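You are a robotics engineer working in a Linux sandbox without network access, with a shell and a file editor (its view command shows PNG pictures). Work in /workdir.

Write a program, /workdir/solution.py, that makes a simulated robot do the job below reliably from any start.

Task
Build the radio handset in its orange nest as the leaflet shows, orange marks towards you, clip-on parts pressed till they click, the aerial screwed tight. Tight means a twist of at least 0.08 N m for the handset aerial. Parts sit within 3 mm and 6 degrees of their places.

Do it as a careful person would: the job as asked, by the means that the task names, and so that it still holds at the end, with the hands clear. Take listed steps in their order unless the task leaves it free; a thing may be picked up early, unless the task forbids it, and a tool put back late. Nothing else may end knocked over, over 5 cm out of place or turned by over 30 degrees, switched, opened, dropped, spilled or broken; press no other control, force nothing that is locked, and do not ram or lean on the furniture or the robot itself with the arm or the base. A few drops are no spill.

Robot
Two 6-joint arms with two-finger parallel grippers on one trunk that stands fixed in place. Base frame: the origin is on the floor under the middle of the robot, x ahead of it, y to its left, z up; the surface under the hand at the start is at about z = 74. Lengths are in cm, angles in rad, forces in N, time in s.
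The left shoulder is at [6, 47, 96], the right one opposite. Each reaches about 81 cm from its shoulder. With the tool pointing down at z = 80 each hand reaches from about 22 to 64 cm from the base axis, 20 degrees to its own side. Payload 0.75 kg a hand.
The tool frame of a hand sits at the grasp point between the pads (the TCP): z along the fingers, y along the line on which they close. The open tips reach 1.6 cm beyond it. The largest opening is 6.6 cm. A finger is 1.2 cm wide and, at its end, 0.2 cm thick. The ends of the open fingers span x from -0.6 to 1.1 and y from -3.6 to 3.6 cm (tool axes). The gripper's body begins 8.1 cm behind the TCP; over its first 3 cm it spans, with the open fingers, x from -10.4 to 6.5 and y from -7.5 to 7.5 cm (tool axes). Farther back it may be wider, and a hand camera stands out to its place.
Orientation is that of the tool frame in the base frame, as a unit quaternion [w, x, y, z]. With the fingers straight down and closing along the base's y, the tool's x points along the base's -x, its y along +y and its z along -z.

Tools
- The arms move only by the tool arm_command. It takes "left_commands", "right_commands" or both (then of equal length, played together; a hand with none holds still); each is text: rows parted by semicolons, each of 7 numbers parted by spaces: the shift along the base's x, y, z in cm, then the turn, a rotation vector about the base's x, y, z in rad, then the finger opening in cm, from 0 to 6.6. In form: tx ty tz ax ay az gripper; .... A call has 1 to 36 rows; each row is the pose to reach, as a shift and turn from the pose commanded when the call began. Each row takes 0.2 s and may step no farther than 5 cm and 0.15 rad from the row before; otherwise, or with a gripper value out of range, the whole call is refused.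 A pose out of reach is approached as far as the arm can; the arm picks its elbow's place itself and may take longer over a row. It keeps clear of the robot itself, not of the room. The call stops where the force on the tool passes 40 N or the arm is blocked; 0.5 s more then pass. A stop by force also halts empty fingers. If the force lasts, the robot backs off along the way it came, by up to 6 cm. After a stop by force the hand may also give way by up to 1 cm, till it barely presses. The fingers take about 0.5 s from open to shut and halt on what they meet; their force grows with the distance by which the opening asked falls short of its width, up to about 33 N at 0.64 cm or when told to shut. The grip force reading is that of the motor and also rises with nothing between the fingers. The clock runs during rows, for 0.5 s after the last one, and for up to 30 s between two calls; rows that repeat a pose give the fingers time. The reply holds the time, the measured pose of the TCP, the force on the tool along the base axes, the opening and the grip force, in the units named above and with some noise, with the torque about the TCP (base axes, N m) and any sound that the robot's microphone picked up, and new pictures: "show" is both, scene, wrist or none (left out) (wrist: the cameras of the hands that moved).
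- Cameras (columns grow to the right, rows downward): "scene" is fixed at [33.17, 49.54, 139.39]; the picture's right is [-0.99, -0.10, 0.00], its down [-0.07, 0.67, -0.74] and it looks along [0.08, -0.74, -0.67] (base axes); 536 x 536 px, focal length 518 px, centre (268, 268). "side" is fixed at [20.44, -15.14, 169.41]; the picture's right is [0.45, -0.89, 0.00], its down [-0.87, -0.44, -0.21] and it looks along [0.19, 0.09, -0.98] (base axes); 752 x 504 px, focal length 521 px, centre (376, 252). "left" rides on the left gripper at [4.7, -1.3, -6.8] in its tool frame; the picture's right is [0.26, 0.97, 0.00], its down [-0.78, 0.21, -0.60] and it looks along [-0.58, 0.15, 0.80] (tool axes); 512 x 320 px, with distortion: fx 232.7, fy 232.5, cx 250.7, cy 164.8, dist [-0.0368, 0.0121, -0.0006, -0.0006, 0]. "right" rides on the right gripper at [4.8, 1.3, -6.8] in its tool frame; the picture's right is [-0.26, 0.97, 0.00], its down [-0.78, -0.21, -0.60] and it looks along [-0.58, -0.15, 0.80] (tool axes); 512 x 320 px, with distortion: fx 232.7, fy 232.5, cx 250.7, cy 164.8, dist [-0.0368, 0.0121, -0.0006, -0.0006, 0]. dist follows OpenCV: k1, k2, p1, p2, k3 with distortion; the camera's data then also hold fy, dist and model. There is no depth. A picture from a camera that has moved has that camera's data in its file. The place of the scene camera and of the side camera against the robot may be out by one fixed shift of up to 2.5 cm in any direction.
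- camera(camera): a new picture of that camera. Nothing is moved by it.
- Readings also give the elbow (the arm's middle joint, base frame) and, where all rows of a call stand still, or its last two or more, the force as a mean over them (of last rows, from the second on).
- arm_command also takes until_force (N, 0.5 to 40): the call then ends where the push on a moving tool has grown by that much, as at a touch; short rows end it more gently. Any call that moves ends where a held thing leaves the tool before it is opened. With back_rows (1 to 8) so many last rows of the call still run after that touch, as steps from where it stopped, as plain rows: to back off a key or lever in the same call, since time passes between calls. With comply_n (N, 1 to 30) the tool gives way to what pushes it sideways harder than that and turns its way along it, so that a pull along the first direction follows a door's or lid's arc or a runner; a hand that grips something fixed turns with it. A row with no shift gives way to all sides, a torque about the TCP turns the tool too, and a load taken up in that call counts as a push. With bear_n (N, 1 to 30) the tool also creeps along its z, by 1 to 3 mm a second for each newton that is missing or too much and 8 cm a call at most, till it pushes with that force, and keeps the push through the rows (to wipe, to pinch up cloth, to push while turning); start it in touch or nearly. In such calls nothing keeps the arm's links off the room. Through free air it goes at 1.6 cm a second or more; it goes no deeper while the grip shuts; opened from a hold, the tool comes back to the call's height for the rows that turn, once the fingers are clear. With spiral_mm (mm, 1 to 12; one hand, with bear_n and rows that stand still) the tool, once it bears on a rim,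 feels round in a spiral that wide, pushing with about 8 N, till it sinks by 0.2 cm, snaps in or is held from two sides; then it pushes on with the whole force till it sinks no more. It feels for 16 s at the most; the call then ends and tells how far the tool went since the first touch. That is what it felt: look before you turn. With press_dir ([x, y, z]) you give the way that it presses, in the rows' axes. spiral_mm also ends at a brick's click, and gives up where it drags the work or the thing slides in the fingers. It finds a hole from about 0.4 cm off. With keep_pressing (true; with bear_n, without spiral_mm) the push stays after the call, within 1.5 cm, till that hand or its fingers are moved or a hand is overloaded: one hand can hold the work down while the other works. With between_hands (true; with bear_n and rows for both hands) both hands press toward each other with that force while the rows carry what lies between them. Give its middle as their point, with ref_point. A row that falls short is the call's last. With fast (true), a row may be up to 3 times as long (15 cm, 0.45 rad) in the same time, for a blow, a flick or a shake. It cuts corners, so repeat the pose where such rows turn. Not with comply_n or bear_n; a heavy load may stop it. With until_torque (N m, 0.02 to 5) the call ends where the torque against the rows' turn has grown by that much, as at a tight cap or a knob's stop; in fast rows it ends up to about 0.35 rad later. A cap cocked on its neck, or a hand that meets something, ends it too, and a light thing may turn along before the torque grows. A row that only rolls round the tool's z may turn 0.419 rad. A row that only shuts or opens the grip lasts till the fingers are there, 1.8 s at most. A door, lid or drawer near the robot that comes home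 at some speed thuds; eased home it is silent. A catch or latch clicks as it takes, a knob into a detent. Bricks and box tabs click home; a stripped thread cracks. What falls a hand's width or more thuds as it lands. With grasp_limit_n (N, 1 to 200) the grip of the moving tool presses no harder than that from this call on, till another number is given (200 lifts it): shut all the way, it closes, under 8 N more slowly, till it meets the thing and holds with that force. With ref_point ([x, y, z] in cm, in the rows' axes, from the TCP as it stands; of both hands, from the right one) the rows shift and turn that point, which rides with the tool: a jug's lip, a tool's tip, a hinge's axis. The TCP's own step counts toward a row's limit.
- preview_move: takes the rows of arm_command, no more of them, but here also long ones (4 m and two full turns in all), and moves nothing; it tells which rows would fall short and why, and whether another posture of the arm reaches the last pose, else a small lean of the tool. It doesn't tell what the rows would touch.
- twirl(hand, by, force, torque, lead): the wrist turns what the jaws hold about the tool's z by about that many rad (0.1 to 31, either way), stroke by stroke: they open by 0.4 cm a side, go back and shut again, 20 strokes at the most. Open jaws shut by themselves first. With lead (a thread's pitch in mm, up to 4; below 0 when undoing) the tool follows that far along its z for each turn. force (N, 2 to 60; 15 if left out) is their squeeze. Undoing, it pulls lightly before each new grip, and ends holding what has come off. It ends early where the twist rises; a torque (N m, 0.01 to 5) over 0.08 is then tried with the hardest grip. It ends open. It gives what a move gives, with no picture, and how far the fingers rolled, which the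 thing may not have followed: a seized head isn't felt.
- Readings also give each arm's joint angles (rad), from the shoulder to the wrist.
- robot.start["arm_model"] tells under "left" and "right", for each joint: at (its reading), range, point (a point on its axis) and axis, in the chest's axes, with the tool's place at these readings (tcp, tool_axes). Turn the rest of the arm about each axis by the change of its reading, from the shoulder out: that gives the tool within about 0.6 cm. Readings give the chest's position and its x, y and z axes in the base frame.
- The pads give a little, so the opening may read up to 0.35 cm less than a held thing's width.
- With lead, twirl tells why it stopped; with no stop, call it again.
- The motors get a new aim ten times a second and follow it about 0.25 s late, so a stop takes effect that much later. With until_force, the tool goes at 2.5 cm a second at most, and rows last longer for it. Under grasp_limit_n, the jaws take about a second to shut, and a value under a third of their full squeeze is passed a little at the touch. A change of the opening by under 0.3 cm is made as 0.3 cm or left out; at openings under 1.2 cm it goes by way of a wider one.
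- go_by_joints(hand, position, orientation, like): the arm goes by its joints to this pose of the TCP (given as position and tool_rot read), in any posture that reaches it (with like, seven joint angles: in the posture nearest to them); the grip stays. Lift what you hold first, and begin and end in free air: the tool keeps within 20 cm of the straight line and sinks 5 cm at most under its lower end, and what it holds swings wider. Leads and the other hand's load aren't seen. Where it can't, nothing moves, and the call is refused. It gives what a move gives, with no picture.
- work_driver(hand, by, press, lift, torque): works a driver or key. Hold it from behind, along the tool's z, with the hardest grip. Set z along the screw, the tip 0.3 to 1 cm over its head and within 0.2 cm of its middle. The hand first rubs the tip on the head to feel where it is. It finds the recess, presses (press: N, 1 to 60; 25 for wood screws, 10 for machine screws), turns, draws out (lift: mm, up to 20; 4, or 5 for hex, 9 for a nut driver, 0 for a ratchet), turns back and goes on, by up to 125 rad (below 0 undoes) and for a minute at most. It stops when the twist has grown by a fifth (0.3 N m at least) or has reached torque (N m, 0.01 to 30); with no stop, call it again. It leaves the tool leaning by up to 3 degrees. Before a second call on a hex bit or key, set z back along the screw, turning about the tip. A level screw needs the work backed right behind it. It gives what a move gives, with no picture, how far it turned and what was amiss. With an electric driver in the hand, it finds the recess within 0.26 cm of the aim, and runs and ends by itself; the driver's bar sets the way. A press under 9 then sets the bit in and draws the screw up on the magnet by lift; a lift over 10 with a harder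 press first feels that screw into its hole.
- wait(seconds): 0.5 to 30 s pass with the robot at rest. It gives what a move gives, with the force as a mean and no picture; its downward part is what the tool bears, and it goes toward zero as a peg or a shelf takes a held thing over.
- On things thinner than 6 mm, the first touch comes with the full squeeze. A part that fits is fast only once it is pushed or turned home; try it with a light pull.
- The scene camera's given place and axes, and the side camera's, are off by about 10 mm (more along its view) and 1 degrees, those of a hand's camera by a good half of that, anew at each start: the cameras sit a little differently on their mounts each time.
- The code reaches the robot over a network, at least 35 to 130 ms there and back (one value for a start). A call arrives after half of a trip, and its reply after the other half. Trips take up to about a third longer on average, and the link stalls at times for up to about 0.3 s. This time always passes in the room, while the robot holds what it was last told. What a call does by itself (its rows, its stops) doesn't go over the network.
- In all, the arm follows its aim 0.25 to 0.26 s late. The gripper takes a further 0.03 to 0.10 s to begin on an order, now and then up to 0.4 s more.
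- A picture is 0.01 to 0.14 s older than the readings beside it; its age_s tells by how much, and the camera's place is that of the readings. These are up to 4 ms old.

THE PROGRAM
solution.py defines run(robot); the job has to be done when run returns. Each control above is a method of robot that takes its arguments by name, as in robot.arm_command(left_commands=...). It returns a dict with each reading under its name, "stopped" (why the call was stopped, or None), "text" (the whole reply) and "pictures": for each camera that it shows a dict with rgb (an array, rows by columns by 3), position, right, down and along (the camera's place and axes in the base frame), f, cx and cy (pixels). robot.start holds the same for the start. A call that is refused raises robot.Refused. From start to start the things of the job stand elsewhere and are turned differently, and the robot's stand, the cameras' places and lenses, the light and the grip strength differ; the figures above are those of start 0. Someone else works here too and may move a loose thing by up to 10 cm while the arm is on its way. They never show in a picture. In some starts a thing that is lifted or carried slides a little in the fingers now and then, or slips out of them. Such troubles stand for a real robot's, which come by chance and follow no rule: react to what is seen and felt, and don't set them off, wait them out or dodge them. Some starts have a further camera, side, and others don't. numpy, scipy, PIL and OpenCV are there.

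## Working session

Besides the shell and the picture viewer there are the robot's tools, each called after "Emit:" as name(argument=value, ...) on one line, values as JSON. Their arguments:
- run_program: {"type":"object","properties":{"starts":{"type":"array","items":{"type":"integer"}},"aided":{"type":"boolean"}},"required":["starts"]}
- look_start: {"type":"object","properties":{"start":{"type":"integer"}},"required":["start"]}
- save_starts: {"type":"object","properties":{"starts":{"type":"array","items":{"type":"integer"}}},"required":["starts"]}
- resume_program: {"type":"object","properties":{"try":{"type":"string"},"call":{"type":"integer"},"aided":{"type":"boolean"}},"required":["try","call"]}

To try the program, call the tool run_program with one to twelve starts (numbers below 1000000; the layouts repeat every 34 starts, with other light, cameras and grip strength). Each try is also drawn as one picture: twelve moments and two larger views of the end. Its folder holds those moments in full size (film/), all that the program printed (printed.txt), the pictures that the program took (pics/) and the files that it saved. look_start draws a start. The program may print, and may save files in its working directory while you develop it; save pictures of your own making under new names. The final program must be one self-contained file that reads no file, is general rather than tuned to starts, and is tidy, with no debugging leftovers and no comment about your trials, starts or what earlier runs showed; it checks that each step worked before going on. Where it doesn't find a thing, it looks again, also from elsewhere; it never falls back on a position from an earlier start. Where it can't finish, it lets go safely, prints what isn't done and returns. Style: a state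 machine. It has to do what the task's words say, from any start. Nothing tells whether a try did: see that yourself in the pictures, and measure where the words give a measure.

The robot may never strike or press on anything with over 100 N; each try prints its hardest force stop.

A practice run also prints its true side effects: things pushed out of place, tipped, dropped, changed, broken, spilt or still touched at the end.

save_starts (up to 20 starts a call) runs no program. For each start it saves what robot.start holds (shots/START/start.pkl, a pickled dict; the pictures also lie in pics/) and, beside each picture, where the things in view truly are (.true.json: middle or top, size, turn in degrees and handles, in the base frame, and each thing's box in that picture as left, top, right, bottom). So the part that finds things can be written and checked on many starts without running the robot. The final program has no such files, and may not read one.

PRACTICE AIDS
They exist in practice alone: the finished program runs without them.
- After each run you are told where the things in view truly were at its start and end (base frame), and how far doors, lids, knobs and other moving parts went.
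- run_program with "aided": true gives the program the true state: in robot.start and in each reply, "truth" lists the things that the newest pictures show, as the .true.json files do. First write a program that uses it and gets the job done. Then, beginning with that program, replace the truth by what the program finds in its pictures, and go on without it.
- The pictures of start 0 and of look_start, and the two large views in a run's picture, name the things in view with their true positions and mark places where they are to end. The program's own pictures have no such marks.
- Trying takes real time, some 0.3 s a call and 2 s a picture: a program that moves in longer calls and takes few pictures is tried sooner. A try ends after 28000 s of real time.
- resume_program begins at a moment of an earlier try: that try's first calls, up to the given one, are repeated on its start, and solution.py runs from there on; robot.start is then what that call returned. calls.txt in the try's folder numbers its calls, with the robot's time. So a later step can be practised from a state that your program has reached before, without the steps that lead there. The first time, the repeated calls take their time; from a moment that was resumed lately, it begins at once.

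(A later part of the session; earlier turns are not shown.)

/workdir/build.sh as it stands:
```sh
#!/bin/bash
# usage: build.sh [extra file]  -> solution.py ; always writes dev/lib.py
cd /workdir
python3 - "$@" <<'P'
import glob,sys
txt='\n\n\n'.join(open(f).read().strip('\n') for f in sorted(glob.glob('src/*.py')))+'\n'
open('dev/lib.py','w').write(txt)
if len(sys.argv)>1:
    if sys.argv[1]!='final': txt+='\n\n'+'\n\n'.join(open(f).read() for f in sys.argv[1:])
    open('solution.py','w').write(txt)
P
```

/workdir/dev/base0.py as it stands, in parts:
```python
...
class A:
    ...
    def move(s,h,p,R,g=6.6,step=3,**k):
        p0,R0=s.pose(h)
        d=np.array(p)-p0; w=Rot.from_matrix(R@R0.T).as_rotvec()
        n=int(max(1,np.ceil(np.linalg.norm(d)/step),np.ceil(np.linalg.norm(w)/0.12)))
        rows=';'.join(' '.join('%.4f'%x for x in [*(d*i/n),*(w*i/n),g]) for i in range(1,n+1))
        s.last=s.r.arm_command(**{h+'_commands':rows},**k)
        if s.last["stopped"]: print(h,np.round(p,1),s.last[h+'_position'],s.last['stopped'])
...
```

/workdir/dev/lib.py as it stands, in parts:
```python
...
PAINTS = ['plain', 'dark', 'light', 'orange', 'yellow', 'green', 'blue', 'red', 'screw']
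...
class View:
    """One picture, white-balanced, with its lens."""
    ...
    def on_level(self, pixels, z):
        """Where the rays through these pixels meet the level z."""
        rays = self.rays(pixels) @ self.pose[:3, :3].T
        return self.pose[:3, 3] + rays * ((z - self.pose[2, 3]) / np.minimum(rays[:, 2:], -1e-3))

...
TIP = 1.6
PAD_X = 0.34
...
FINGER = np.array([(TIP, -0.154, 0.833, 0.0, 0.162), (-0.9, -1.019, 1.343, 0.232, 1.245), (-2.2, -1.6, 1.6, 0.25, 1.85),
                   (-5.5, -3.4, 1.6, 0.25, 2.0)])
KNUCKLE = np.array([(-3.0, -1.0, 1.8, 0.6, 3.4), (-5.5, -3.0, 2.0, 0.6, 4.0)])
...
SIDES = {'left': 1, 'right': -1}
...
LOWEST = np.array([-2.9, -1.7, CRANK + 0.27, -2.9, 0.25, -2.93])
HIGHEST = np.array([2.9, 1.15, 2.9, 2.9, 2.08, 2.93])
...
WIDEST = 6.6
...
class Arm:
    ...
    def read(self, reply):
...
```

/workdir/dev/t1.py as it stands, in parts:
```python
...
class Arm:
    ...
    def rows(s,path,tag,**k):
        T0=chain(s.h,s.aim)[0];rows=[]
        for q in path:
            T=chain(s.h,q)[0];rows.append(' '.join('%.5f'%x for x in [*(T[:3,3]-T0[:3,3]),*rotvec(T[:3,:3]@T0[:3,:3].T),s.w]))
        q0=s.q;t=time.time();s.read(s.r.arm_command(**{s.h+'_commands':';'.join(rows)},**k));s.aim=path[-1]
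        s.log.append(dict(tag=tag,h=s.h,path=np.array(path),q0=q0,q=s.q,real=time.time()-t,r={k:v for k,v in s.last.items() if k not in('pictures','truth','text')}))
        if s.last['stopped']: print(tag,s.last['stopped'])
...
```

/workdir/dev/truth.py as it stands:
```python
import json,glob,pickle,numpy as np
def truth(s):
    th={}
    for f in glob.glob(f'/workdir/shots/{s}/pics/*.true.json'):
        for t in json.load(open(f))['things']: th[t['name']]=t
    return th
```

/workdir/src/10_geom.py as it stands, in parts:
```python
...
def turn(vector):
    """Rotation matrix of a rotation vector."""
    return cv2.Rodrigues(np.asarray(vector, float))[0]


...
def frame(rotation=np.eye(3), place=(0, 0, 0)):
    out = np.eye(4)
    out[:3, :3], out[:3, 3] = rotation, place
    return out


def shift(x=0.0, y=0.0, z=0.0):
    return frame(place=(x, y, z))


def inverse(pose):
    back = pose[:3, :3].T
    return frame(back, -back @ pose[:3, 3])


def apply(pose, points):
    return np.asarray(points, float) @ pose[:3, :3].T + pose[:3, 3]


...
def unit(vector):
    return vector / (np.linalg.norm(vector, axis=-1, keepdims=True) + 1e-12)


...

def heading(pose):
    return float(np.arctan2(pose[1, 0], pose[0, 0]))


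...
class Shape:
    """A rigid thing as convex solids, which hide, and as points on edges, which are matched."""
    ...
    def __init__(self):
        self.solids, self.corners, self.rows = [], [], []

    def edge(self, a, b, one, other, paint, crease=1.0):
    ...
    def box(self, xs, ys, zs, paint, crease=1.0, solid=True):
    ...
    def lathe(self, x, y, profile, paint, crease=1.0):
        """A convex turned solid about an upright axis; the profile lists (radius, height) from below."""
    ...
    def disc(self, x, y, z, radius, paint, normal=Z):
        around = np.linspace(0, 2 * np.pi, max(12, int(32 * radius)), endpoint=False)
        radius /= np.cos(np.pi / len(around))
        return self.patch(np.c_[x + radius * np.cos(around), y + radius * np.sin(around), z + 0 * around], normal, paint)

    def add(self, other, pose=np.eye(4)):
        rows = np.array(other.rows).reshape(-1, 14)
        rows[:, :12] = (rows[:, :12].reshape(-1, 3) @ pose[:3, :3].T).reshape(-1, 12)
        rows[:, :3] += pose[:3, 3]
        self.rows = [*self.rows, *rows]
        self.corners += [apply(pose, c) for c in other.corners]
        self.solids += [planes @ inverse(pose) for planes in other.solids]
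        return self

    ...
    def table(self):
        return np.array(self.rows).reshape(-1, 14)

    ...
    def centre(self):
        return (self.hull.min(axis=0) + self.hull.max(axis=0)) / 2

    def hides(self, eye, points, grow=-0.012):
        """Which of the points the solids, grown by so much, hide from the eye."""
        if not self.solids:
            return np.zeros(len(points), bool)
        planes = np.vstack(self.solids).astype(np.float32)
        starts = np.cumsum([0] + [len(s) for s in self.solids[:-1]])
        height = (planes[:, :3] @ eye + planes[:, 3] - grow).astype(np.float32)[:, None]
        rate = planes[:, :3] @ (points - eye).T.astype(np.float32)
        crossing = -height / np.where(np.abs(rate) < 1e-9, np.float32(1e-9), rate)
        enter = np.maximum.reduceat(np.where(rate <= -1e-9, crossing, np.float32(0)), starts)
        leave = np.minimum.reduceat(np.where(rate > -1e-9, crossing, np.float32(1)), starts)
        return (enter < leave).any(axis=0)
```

View /workdir/tmp/m.png

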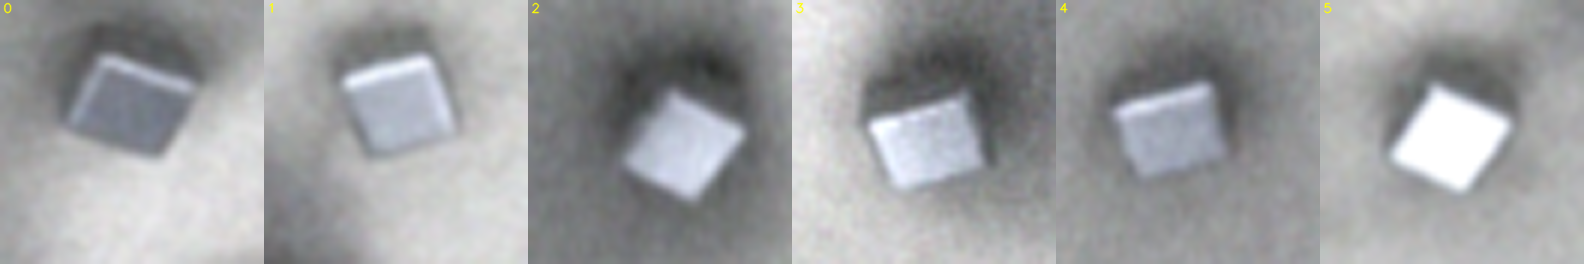

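```bash
cd /workdir; python3 - <<'E'
s=open('src/10_geom.py').read()
s=s.replace("        self.solids, self.corners, self.rows = [], [], []\n","        self.solids, self.corners, self.rows, self.dots = [], [], [], []\n")
s=s.replace('''    def add(self, other, pose=np.eye(4)):''','''    def dot(self, paint, normal, *points):
        """Places on the surface that have this paint."""
        self.dots += [np.r_[point, normal, PAINTS.index(paint)] for point in points]
        return self

    def rim(self, x, y, half_x, half_y, thickness, zs, paint, crease=1.0):
        """Four walls round an opening of these half sizes."""
        for k in (-1, 1):
            self.box((x + k * half_x, x + k * (half_x + thickness)),
                     (y - half_y - thickness, y + half_y + thickness), zs, paint, crease)
            self.box((x - half_x, x + half_x), (y + k * half_y, y + k * (half_y + thickness)), zs, paint, crease)
        return self

    def add(self, other, pose=np.eye(4)):''')
s=s.replace('''    def hides(self''','''    def holds(self, points, grow=0.0):
        """Which of the points lie inside the solids, grown by so much."""
        inside = np.zeros(points.shape[:-1], bool)
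        for corners, planes in zip(self.corners, self.solids):
            near = ((points > corners.min(axis=0) - grow) & (points < corners.max(axis=0) + grow)).all(axis=-1)
            inside[near] |= (points[near] @ planes[:, :3].T + planes[:, 3] < grow).all(axis=1)
        return inside

    def hides(self''')
s=s.replace('''def heading(pose):''','''def spun(pose, angle, about):
    """The pose after a turn about the upright line through a point."""
    rotation = turn(angle * Z)
    return frame(rotation, about - rotation @ about) @ pose


def heading(pose):''')
open('src/10_geom.py','w').write(s)
E
cat > src/20_parts.py <<'E'
# ---------------------------------------------------------------- the kit
# A part's own axes: x to the user's right, -y towards the user, z up from its underside.

NEST_TOP, CASE_FLOOR, CASE_TOP, BOARD_TOP, COVER_TOP, SHAFT_TOP = 0.4, 0.2, 1.15, 1.2, 3.2, 2.6
STICK_X, STUD, LENS_PIN, BUTTON_PIN, SOCKET = 4.2, (0, 1.5), (-1.3, -1.4), (1.1, -1.3), (0, 1.1)
UPRIGHT, ON_SIDE, ON_EDGE, UPSIDE_DOWN = np.eye(3), turn(np.pi / 2 * X), turn(np.pi / 2 * Y), turn(np.pi * X)
ROUND = 24


def nest_shape():
    shape = Shape().box((-9.2, 9.2), (-4.37, 4.37), (0, NEST_TOP), 'orange')
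    fence = (NEST_TOP, NEST_TOP + 0.3)
    for i in (-1, 1):
        shape.box((i * 7.1, i * 7.45), (-3.33, 3.33), fence, 'plain', 0.6)
        for j in (-1, 1):
            shape.box((i * 4.67, i * 7.1), (j * 2.96, j * 3.33), fence, 'plain', 0.6)
            shape.disc(i * 8.6, j * 3.71, NEST_TOP + 0.02, 0.27, 'screw')
    return shape.dot('orange', Z, *product((-8, 0, 8), (-2, 2), [NEST_TOP]))


def marked(shape, half, low, high):
    outline = [(-half, -2.91, low), (half, -2.91, low), (half, -2.91, high), (-half, -2.91, high)]
    return shape.patch(outline, -Y, 'orange').dot('orange', -Y, *product((-1, 0, 1), [-2.91], [(low + high) / 2]))


def case_shape():
    shape = Shape().box((-7, 7), (-2.9, 2.9), (0, CASE_FLOOR), None)
    shape.rim(0, 0, 6.75, 2.65, 0.25, (CASE_FLOOR, CASE_TOP), None)
    shape.box((-7, 7), (-2.9, 2.9), (0, CASE_TOP), 'dark', solid=False)
    shape.box((-6.75, 6.75), (-2.65, 2.65), (CASE_FLOOR, CASE_TOP), 'plain', solid=False)
    shape.rim(0, 0, 2.35, 1.38, 0.16, (CASE_FLOOR, CASE_FLOOR + 0.32), 'plain', 0.6)
    for k in (-1, 1):
        shape.box((k * 4.62, k * 6.75), (-2.65, 2.65), (CASE_FLOOR, 1.12), 'plain')
        shape.lathe(k * 5.72, 1.29, [(0.32, 1.12), (0.32, 1.45)], 'light')
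        shape.dot('light', Z, *product([k * 5.72], (1.2, 1.38), [1.45])).dot('dark', Z, (k * 5.72, -1.29, 1.12))
    shape.dot('dark', Z, (-3.5, 0, CASE_FLOOR), (3.5, 0, CASE_FLOOR)).dot('dark', Y, *product((-1, 0, 1), [2.9], [0.7]))
    return marked(shape, 1.9, 0.38, 1.08)


def battery_shape():
    shape = Shape().box((-2.4, 2.03), (-1.27, 1.27), (0.03, 1.67), 'orange', 0.5)
    terminals = Shape().lathe(-0.85, 0.62, [(0.35, 2.03), (0.35, 2.4)], 'plain').lathe(-0.85, -0.62, [(0.27, 2.03), (0.27, 2.4)], 'plain')
    shape.add(terminals, frame(ON_EDGE)).dot('orange', Z, *product((-2, 1.7), (-0.9, 0.9), [1.67]))
    return shape.dot('orange', -X, *product([-2.4], (-0.62, 0.62), [0.85])).dot('orange', -Z, (0, 0, 0.03)).dot(
        'orange', Y, (0, 1.27, 0.85)).dot('orange', -Y, (0, -1.27, 0.85))


def board_shape():
    top = BOARD_TOP
    shape = Shape().box((-6.4, 6.4), (-2.3, 2.3), (top - 0.13, top), 'green')
    for k, paint in ((-1, 'blue'), (1, 'yellow')):
        shape.rim(k * STICK_X, 0, 1.35, 1.35, 0.21, (top, top + 0.27), paint)
        shape.box((k * 4.84, k * 6.4), (-2.25, 2.25), (0, top - 0.13), 'plain')
        shape.dot(paint, Z, *product((k * STICK_X - 1.45, k * STICK_X + 1.45), (-1.45, 1.45), [top + 0.27]))
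    shape.rim(*SOCKET, 0.67, 0.42, 0.22, (top, top + 0.31), 'dark')
    shape.lathe(*BUTTON_PIN, [(0.3, top), (0.3, top + 0.28)], 'dark')
    return shape.dot('green', Z, *product((-STICK_X, -1.8, 1.8, STICK_X), (-0.5, 0.5), [top]))


def crystal_shape():
    return Shape().box((-0.65, 0.65), (-0.4, 0.4), (0, 1.4), 'plain')


def stick_shape(paint):
    shape = Shape().box((-1.3, 1.3), (-1.3, 1.3), (0, 1.25), paint, 0.6).lathe(0, 0, [(0.94, 1.25), (0.6, 1.87)], 'dark', 0.5)
    shape.lathe(0, 0, [(0.44, 1.87), (0.44, SHAFT_TOP)], 'plain', 0.5).lathe(0, 0, [(0.29, SHAFT_TOP), (0.29, 3.1)], 'plain', 0.5)
    for out in (X, Y, -X, -Y):
        shape.dot(paint, out, 1.3 * out + 0.6 * Z).dot('dark', unit(out + 0.5 * Z), 0.77 * out + 1.56 * Z)
    return shape.dot(paint, -Z, (0, 0, 0))


def cover_shape():
    top = COVER_TOP
    shape = Shape().box((-7, 7), (-2.9, 2.9), (0, top), 'plain')
    for x, y, radius in ((-STICK_X, 0, 1.075), (STICK_X, 0, 1.075), (*BUTTON_PIN, 0.7)):
        shape.disc(x, y, top, radius, 'dark').dot('dark', Z, (x, y, top))
    shape.lathe(*LENS_PIN, [(0.29, top), (0.29, top + 0.3)], 'dark').lathe(*STUD, [(0.23, top), (0.23, top + 0.8)], 'plain')
    shape.dot('light', Z, (-1.1, 1.3, top), (1.3, 1.4, top), (-6.2, 0, top), (6.2, 0, top))
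    return marked(shape, 1.6, 0.03, 0.65)


def knob_shape(profile, paint, bore):
    radius, height = profile[0][0], profile[-1][1]
    shape = Shape().lathe(0, 0, profile, paint, 0).disc(0, 0, 0, bore, 'dark', -Z)
    for out in (X, Y, -X, -Y):
        shape.dot(paint, out, radius * out + 0.4 * height * Z)
        shape.dot(paint, Z, 0.1 * out + height * Z).dot('dark', -Z, 0.1 * out)
    return shape


def aerial_shape():
    shape = Shape().lathe(0, 0, [(0.95, 0), (0.95, 1.95), (0.28, 2.62)], 'dark', 0)
    shape.lathe(0, 0, [(0.28, 2.62), (0.28, 8.14)], 'dark', 0).lathe(0, 0, [(0.37, 8.14), (0.37, 8.95)], 'dark', 0)
    for out in (X, Y, -X, -Y):
        shape.dot('dark', out, 0.95 * out + Z, 0.28 * out + 5 * Z, 0.37 * out + 8.5 * Z)
    return shape.dot('dark', Z, 8.95 * Z)


@dataclass
class Hold:
    """Two opposite faces to pinch: the axis that joins them, the box between them, and points to pinch at."""
    axis: int
    spans: tuple
    points: list
    cost: float = 0.0


@dataclass(eq=False)
class Part:
    """A part of the kit, and what is known of it. It meets its host from entry above its seat on."""
    name: str
    shape: Shape
    host: str
    seat: np.ndarray
    entry: float
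    symmetry: int
    rests: tuple
    holds: list
    pose: np.ndarray = None
    doubt: float = 1.0
    fitted: bool = False

    @property
    def middle(self):
        return apply(self.pose, self.shape.centre)

    def resting(self, rotation, place):
        """The pose with this rotation in which the part stands on a point."""
        offset = rotation @ self.shape.centre
        offset[2] = (self.shape.hull @ rotation[2]).min()
        return frame(rotation, place - offset)


def kit():
    """The parts in the leaflet's order."""
    board = NEST_TOP + 1.12
    deck, cover = board + BOARD_TOP, NEST_TOP + CASE_TOP
    roof = cover + COVER_TOP
    tumbling = (UPRIGHT, ON_SIDE, UPSIDE_DOWN)

    def along(xs, z):
        return [(x, 0, z) for x in xs]

    def round_hold(radius, low, high, cost=0.0, x=0.0, y=0.0):
        return Hold(1, ((x - 0.25, x + 0.25), (y - radius, y + radius), (low, high)),
                    [(x, y, z) for z in np.linspace(low, high, int((high - low) / 0.35) + 2)[1:-1]], cost)

    def stick(paint, x):
        return Part(f'{paint} stick', stick_shape(paint), 'board', shift(x, 0, deck), 0.3, 4, (ON_SIDE, UPRIGHT),
                    [Hold(1, ((-1.3, 1.3), (-1.3, 1.3), (0, 1.25)), along((0,), 0.6) + along((-0.5, 0, 0.5), 0.9))])

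    def cap(paint, x):
        return Part(f'{paint} cap', knob_shape([(0.89, 0), (0.89, 1.15), (0.8, 1.36)], paint, 0.35), f'{paint} stick',
                    shift(x, 0, deck + SHAFT_TOP), 0.55, ROUND, tumbling, [round_hold(0.9, 0, 1.2)])

    return [
        Part('case', case_shape(), 'nest', shift(0, 0, NEST_TOP), 0.35, 1, (UPRIGHT,),
             [Hold(1, ((-7, 7), (-2.9, 2.9), (0, CASE_TOP)), along((-3, -1.5, 0, 1.5, 3), 0.6))]),
        Part('battery', battery_shape(), 'case', shift(0, 0, NEST_TOP + CASE_FLOOR), 0.35, 1, tumbling,
             [Hold(1, ((-2.4, 2.0), (-1.3, 1.3), (0.1, 1.6)), along((-1, 0, 1), 0.9)),
              Hold(0, ((-2.4, 2.4), (-1.0, 1.0), (0.5, 1.2)), along((0,), 0.85), 3.0),
              Hold(2, ((-2.4, 2.0), (-1.2, 1.2), (0, 1.7)), along((0,), 0.85), 1.0)]),
        Part('board', board_shape(), 'case', shift(0, 0, board), 0.4, 1, (UPRIGHT,),
             [Hold(1, ((-6.4, 6.4), (-2.3, 2.3), (0.85, 1.4)), along((-3, -1.5, 0, 1.5, 3), 1.13))]),
        Part('button', knob_shape([(0.59, 0), (0.59, 2.15), (0.43, 2.48)], 'green', 0.38), 'board', shift(*BUTTON_PIN, deck),
             0.32, ROUND, (ON_SIDE, UPRIGHT, UPSIDE_DOWN), [round_hold(0.6, 0, 2.2)]),
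        Part('crystal', crystal_shape(), 'board', shift(*SOCKET, deck), 0.35, 2, (ON_SIDE, UPRIGHT, ON_EDGE),
             [Hold(0, ((-0.65, 0.65), (-0.4, 0.4), (0, 1.4)), along((0,), 0.7) + along((0,), 1.0)),
              Hold(1, ((-0.65, 0.65), (-0.4, 0.4), (0, 1.4)), along((0,), 0.7) + along((0,), 1.0)),
              Hold(2, ((-0.65, 0.65), (-0.4, 0.4), (0, 1.4)), along((0,), 0.7))]),
        stick('blue', -STICK_X), stick('yellow', STICK_X),
        Part('cover', cover_shape(), 'board', shift(0, 0, cover), 1.2, 1, (UPRIGHT,),
             [Hold(1, ((-7, 7), (-2.9, 2.9), (0, COVER_TOP)), along((-5, -3, -1.5, 0, 1.5, 3, 5), 2.0))]),
        Part('aerial', aerial_shape(), 'cover', shift(*STUD, roof), 0.85, ROUND, (UPRIGHT, ON_SIDE),
             [round_hold(0.95, 0, 1.95), round_hold(0.28, 3.2, 5.0, 3.0)]),
        Part('lens', knob_shape([(0.6, 0), (0.6, 0.8), (0.47, 1.13), (0.2, 1.33)], 'red', 0.35), 'cover', shift(*LENS_PIN, roof),
             0.32, ROUND, tumbling, [round_hold(0.6, 0, 1.0)]),
        cap('blue', -STICK_X), cap('yellow', STICK_X)]
E
cat > src/50_plan.py <<'E'
# ---------------------------------------------------------------- planning grasps

PLAY = 0.5
BODY_MARGINS = (0.06, 0.35, 0.9)


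def lattice(xs, ys, zs, spacing):
    return np.array(list(product(*(np.linspace(a, b, int(np.ceil((b - a) / spacing)) + 1) for a, b in (xs, ys, zs)))))


def finger_points(rows, count, width, opening):
    """Points on the space that both fingers sweep between two widths."""
    steps = np.linspace(0, 1, count)[:, None]
    return np.array([(x, side * y, z) for z, x0, x1, y0, y1 in rows[0] + steps * (rows[1] - rows[0])
                     for x in (x0, (x0 + x1) / 2, x1) for y in (width / 2 + y0, opening / 2 + y1) for side in (-1, 1)])


def gripper_points(width, opening):
    """The gripper's surface, in three groups from the fingertips to the body."""
    around = np.linspace(0, 2 * np.pi, 12, endpoint=False)
    wrist = [(4 * np.cos(a), 4 * np.sin(a), z) for a in around for z in (-13, -16, -19, -22)]
    return (finger_points(FINGER[:2], 7, width, opening),
            np.vstack([finger_points(rows, 4, width, opening) for rows in (FINGER[1:3], FINGER[2:], KNUCKLE)]),
            np.vstack([lattice((-10.4, 6.5), (-7.5, 7.5), (-8.1, -8.1), 1.9), lattice((3.0, 6.4), (-3.4, 3.4), (-7.0, -5.6), 1.7), wrist]))


def opening_for(width, play=PLAY):
    return min(WIDEST, width + 2 * play)


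@dataclass
class Grasp:
    """The tool's pose in a part's axes, the width between the pads, and what speaks against it."""
    pose: np.ndarray
    width: float
    cost: float


def grasps_of(part):
    """Ways to hold a part; those that its symmetry makes of them are left out."""
    found = []
    for hold in part.holds:
        spans = np.array(hold.spans)
        width = np.ptp(spans[hold.axis])
        spans[hold.axis] = spans[hold.axis].mean()
        face = lattice(*spans, 0.1)
        area = np.prod(np.delete(np.ptp(spans, axis=1), hold.axis)) / len(face)
        gripper = np.vstack(gripper_points(width + 0.1, opening_for(width)))
        for side, angle, point, depth in product((1, -1) if part.symmetry == 1 else (1,), np.radians(np.arange(0, 360, 7.5)),
                                                 hold.points, (0.0, 0.2, 0.4, 0.65, 0.9)):
            across = side * np.eye(3)[hold.axis]
            forward = turn(angle * across) @ np.eye(3)[hold.axis - 1]
            rotation = np.c_[np.cross(across, forward), across, forward]
            pose = frame(rotation, point - rotation @ [PAD_X, 0, TIP - depth])
            x, _, z = apply(inverse(pose), face).T
            covered = area * ((z < TIP) & (z > 0) & (np.abs(x - PAD_X) < 0.5 + 0.25 * (TIP - z))).sum()
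            if covered > 0.22:
                found.append(Grasp(pose, width, hold.cost + 0.5 / covered + 0.12 * (point[0] - part.shape.centre[0]) ** 2))
        mine = [grasp for grasp in found if grasp.width == width]
        poses = np.array([grasp.pose for grasp in mine])
        touching = part.shape.holds(placed(poses, gripper), grow=0.02).any(axis=1)
        found = [grasp for grasp in found if grasp.width != width] + [g for g, bad in zip(mine, touching) if not bad]
    return found


def placed(poses, points):
    """The points at each of the poses."""
    return points @ np.swapaxes(poses[:, :3, :3], 1, 2) + poses[:, None, :3, 3]


class Relief:
    """How high things stand over the table."""

    CELL, CORNER, CELLS = 0.125, np.array([10.0, -70.0]), np.array([680, 1120])

    def __init__(self, level):
        self.heights = np.full(self.CELLS, level, np.float32)

    def cells(self, points):
        return np.clip(((points[..., :2] - self.CORNER) / self.CELL).astype(int), 0, self.CELLS - 1)

    def add(self, shape, pose):
        for corners in shape.corners:
            corners = apply(pose, corners)
            cells = self.cells(corners)
            low, high = cells.min(axis=0), cells.max(axis=0) + 1
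            window = self.heights[low[0]:high[0], low[1]:high[1]]
            patch = cv2.fillConvexPoly(np.zeros_like(window), cv2.convexHull((cells - low)[:, ::-1].astype(np.int32)),
                                       float(corners[:, 2].max()))
            np.maximum(window, patch, out=window)

    @cached_property
    def grown(self):
        sizes = [2 * int(np.ceil(margin / self.CELL)) + 1 for margin in BODY_MARGINS]
        return [cv2.dilate(self.heights, cv2.getStructuringElement(cv2.MORPH_ELLIPSE, (size, size))) for size in sizes]

    def headroom(self, poses, groups):
        """For each pose and group of points, the least height over the things."""
        out = []
        for heights, points in zip(self.grown, groups):
            points = placed(poses, points)
            cells = self.cells(points)
            out.append((points[..., 2] - heights[cells[..., 0], cells[..., 1]]).min(axis=1))
        return np.array(out).T


def strain(joints):
    """What speaks against postures; without bound where they cannot be taken."""
    room = np.minimum(joints - LOWEST, HIGHEST - joints)
    cost = (np.maximum(0, 1 - room / [0.2, 0.2, 0.25, 0.3, 0.25, 0.25]) ** 2) @ [1, 1, 4, 2, 3, 1] + 0.15 * joints[..., 3] ** 2
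    return np.where((room > 0).all(axis=-1), cost, np.inf)


@dataclass
class Move:
    """One hand takes a part from one pose to another; its poses hold whatever turn the part's symmetry allows."""
    side: str
    grasp: Grasp
    source: np.ndarray
    target: np.ndarray
    final: bool
    cost: float


class Planner:
    """Finds the cheapest chain of grasps that takes a part to its seat, by way of free places on the table if need be."""

    REGRASP = 7.0

    def __init__(self, part, grasps, belief, relief, stops, banned=()):
        self.part, self.grasps, self.belief, self.relief, self.banned = part, grasps, belief, relief, banned
        self.poses = np.array([grasp.pose for grasp in grasps])
        self.widths = np.array([grasp.width for grasp in grasps])
        self.costs = np.array([grasp.cost for grasp in grasps])
        self.turns = np.array([frame(turn(2 * np.pi * k / part.symmetry * Z)) for k in range(part.symmetry)])
        self.stops, self.rated = stops, {}

    def rate(self, pose, seat=False):
        """For each hand and grasp, the cost of holding the part at this pose, and the best turn for it."""
        tools = (pose @ self.turns)[:, None] @ self.poses
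        possible = (np.abs(tools[..., 2, 1]) < 0.08) & (tools[..., 2, 2] < -0.5)
        tools = tools[possible]
        widths = np.broadcast_to(self.widths, possible.shape)[possible]
        tilt = np.arcsin(tools[:, 2, 0])
        strains = np.array([strain(self.belief.rough_joints(side, tools)) for side in SIDES])
        room = np.zeros((len(tools), 3))
        for width in np.unique(widths):
            these = (widths == width) & np.isfinite(strains).any(axis=0)
            room[these] = self.relief.headroom(tools[these], gripper_points(width, opening_for(width, 0.3 if seat else PLAY)))
        awkward = np.where(tilt < 0, 4.0 if seat else 2.5, 2.0) * tilt ** 2
        tight = np.maximum(0, 1 - room / [0.3, 1.0, 4.0]) ** 2 @ [3, 3, 3]
        costs = np.full((2, *possible.shape), np.inf)
        costs[:, possible] = np.where((room > [0.1, 0.3, 0.6]).all(axis=1), strains + awkward + tight, np.inf)
        return costs.min(axis=1), costs.argmin(axis=1)

    def stop(self, index):
        if index not in self.rated:
            self.rated[index] = self.rate(self.stops[index])
        return self.rated[index]

    def link(self, source, target, rated_source, rated_target, final):
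        costs = rated_source[0] + rated_target[0] + self.costs
        side, index = np.unravel_index(costs.argmin(), costs.shape)
        return Move(list(SIDES)[side], self.grasps[index], source @ self.turns[rated_source[1][side, index]],
                    target @ self.turns[rated_target[1][side, index]], final, costs[side, index])

    def chain(self, source, seat):
        """The moves, or none where there is no way."""
        first, last = self.rate(source), self.rate(seat, seat=True)
        best = [self.link(source, seat, first, last, True)]
        if best[0].cost < self.REGRASP + 4:
            return best
        heads = [self.link(source, stop, first, self.stop(k), False) for k, stop in enumerate(self.stops)]
        tails = [self.link(stop, seat, self.stop(k), last, True) for k, stop in enumerate(self.stops)]
        chains = [best, *zip(heads, tails)]
        if min(map(self.price, chains)) > 2 * self.REGRASP + 8:
            cheapest = [np.argsort([move.cost for move in moves])[:40] for moves in (heads, tails)]
            chains += [(heads[a], self.link(self.stops[a], self.stops[b], self.stop(a), self.stop(b), False), tails[b])
                       for a, b in product(*cheapest)]
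        best = min(chains, key=self.price)
        return list(best) if np.isfinite(self.price(best)) else []

    def price(self, chain):
        return sum(move.cost for move in chain) + self.REGRASP * (len(chain) - 1)
E
./build.sh; cd dev; cat > nests.py <<'E'
from viz import *
from truth import truth
N=nest_shape();out={}
for s in range(34):
    st=pickle.load(open(f'../shots/{s}/start.pkl','rb'));T=truth(s);res=[]
    for cam in('scene','side'):
        if cam not in st['pictures']: continue
        v=View(st['pictures'][cam]);hsv=cv2.cvtColor(np.clip(v.rgb,0,5),cv2.COLOR_RGB2HSV)
        m=((hsv[...,0]>12)&(hsv[...,0]<38)&(hsv[...,1]>.55)).astype('u1')
        n,lab,stt,c=cv2.connectedComponentsWithStats(m)
        for k in np.argsort(-stt[1:,4])[:3]+1:
            P=v.on_level(np.argwhere(lab==k)[:,::-1],74.4)[:,:2];(x,y),(a,b),ang=cv2.minAreaRect(P.astype('f4'))
            if a<b: a,b,ang=b,a,ang+90
            if 30<x<65 and abs(y)<25: res.append((abs(a-18.4)+abs(b-8.9),x,y,(ang%180)-180))
    out[s]=min(res)[1:];print(s,np.round(min(res),1),end=' | ')
pickle.dump(out,open('nests.pkl','wb'))
E
python3 nests.py
```

```text
0 [  0.2  46.6  -9.4 -90.4] | 1 [  0.5  45.5  -7.6 -90.1] | 2 [  0.6  49.1   8.6 -90.8] | 3 [  0.3  54.3   7.  -89.9] | 4 [  0.3  45.2   8.  -91.2] | 5 [  0.4  55.3   1.1 -90. ] | 6 [  0.3  45.2   3.4 -90.1] | 7 [  0.5  42.8  -1.8 -89.8] | 8 [  4.9  47.7   3.1 -90.3] | 9 [  0.3  48.7  -2.3 -90.7] | 10 [  0.3  53.   -2.3 -90. ] | 11 [  0.2  46.2  -6.2 -89.6] | 12 [  0.4  45.2  -7.3 -90.7] | 13 [  0.2  39.3  -8.5 -89.3] | 14 [  0.6  45.4   1.7 -90.1] | 15 [  0.1  44.7 -10.9 -89.7] | 16 [  1.1  50.2   6.3 -89.6] | 17 [  0.4  39.   -9.1 -89.5] | 18 [  0.5  44.8  -2.  -89.8] | 19 [  0.4  45.7   4.9 -89.8] | 20 [  0.4  47.8   6.7 -90.2] | 21 [  0.5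  38.7  -1.6 -90.1] | 22 [  0.1  50.7   3.9 -89. ] | 23 [  1.4  55.8   0.6 -87.7] | 24 [  0.1  42.6  -8.9 -90.5] | 25 [  0.2  40.2  -7.3 -89.9] | 26 [  0.2  48.   -5.1 -89.8] | 27 [  0.3  53.5   0.1 -90.2] | 28 [  0.2  50.6  -9.2 -90.5] | 29 [  1.   51.5 -11.4 -90.2] | 30 [  0.2  48.2   8.6 -90.3] | 31 [  0.2  48.3  -3.4 -89.8] | 32 [  0.4  44.3 -12.9 -90.5] | 33 [  0.3  42.7  -7.6 -89.9] | 
```

```bash
cd /workdir; ls; wc -l src/*.py; cat build.sh
```

```text
build.sh
dev
pics
runs
shots
solution.py
src
start0
tmp
   13 src/00_head.py
  200 src/10_geom.py
  178 src/20_parts.py
  200 src/30_vision.py
   45 src/35_hand.py
  145 src/40_arm.py
  184 src/50_plan.py
  965 total
#!/bin/bash
# usage: build.sh [extra file]  -> solution.py ; always writes dev/lib.py
cd /workdir
python3 - "$@" <<'P'
import glob,sys
txt='\n\n\n'.join(open(f).read().strip('\n') for f in sorted(glob.glob('src/*.py')))+'\n'
open('dev/lib.py','w').write(txt)
if len(sys.argv)>1:
    if sys.argv[1]!='final': txt+='\n\n'+'\n\n'.join(open(f).read() for f in sys.argv[1:])
    open('solution.py','w').write(txt)
P
```

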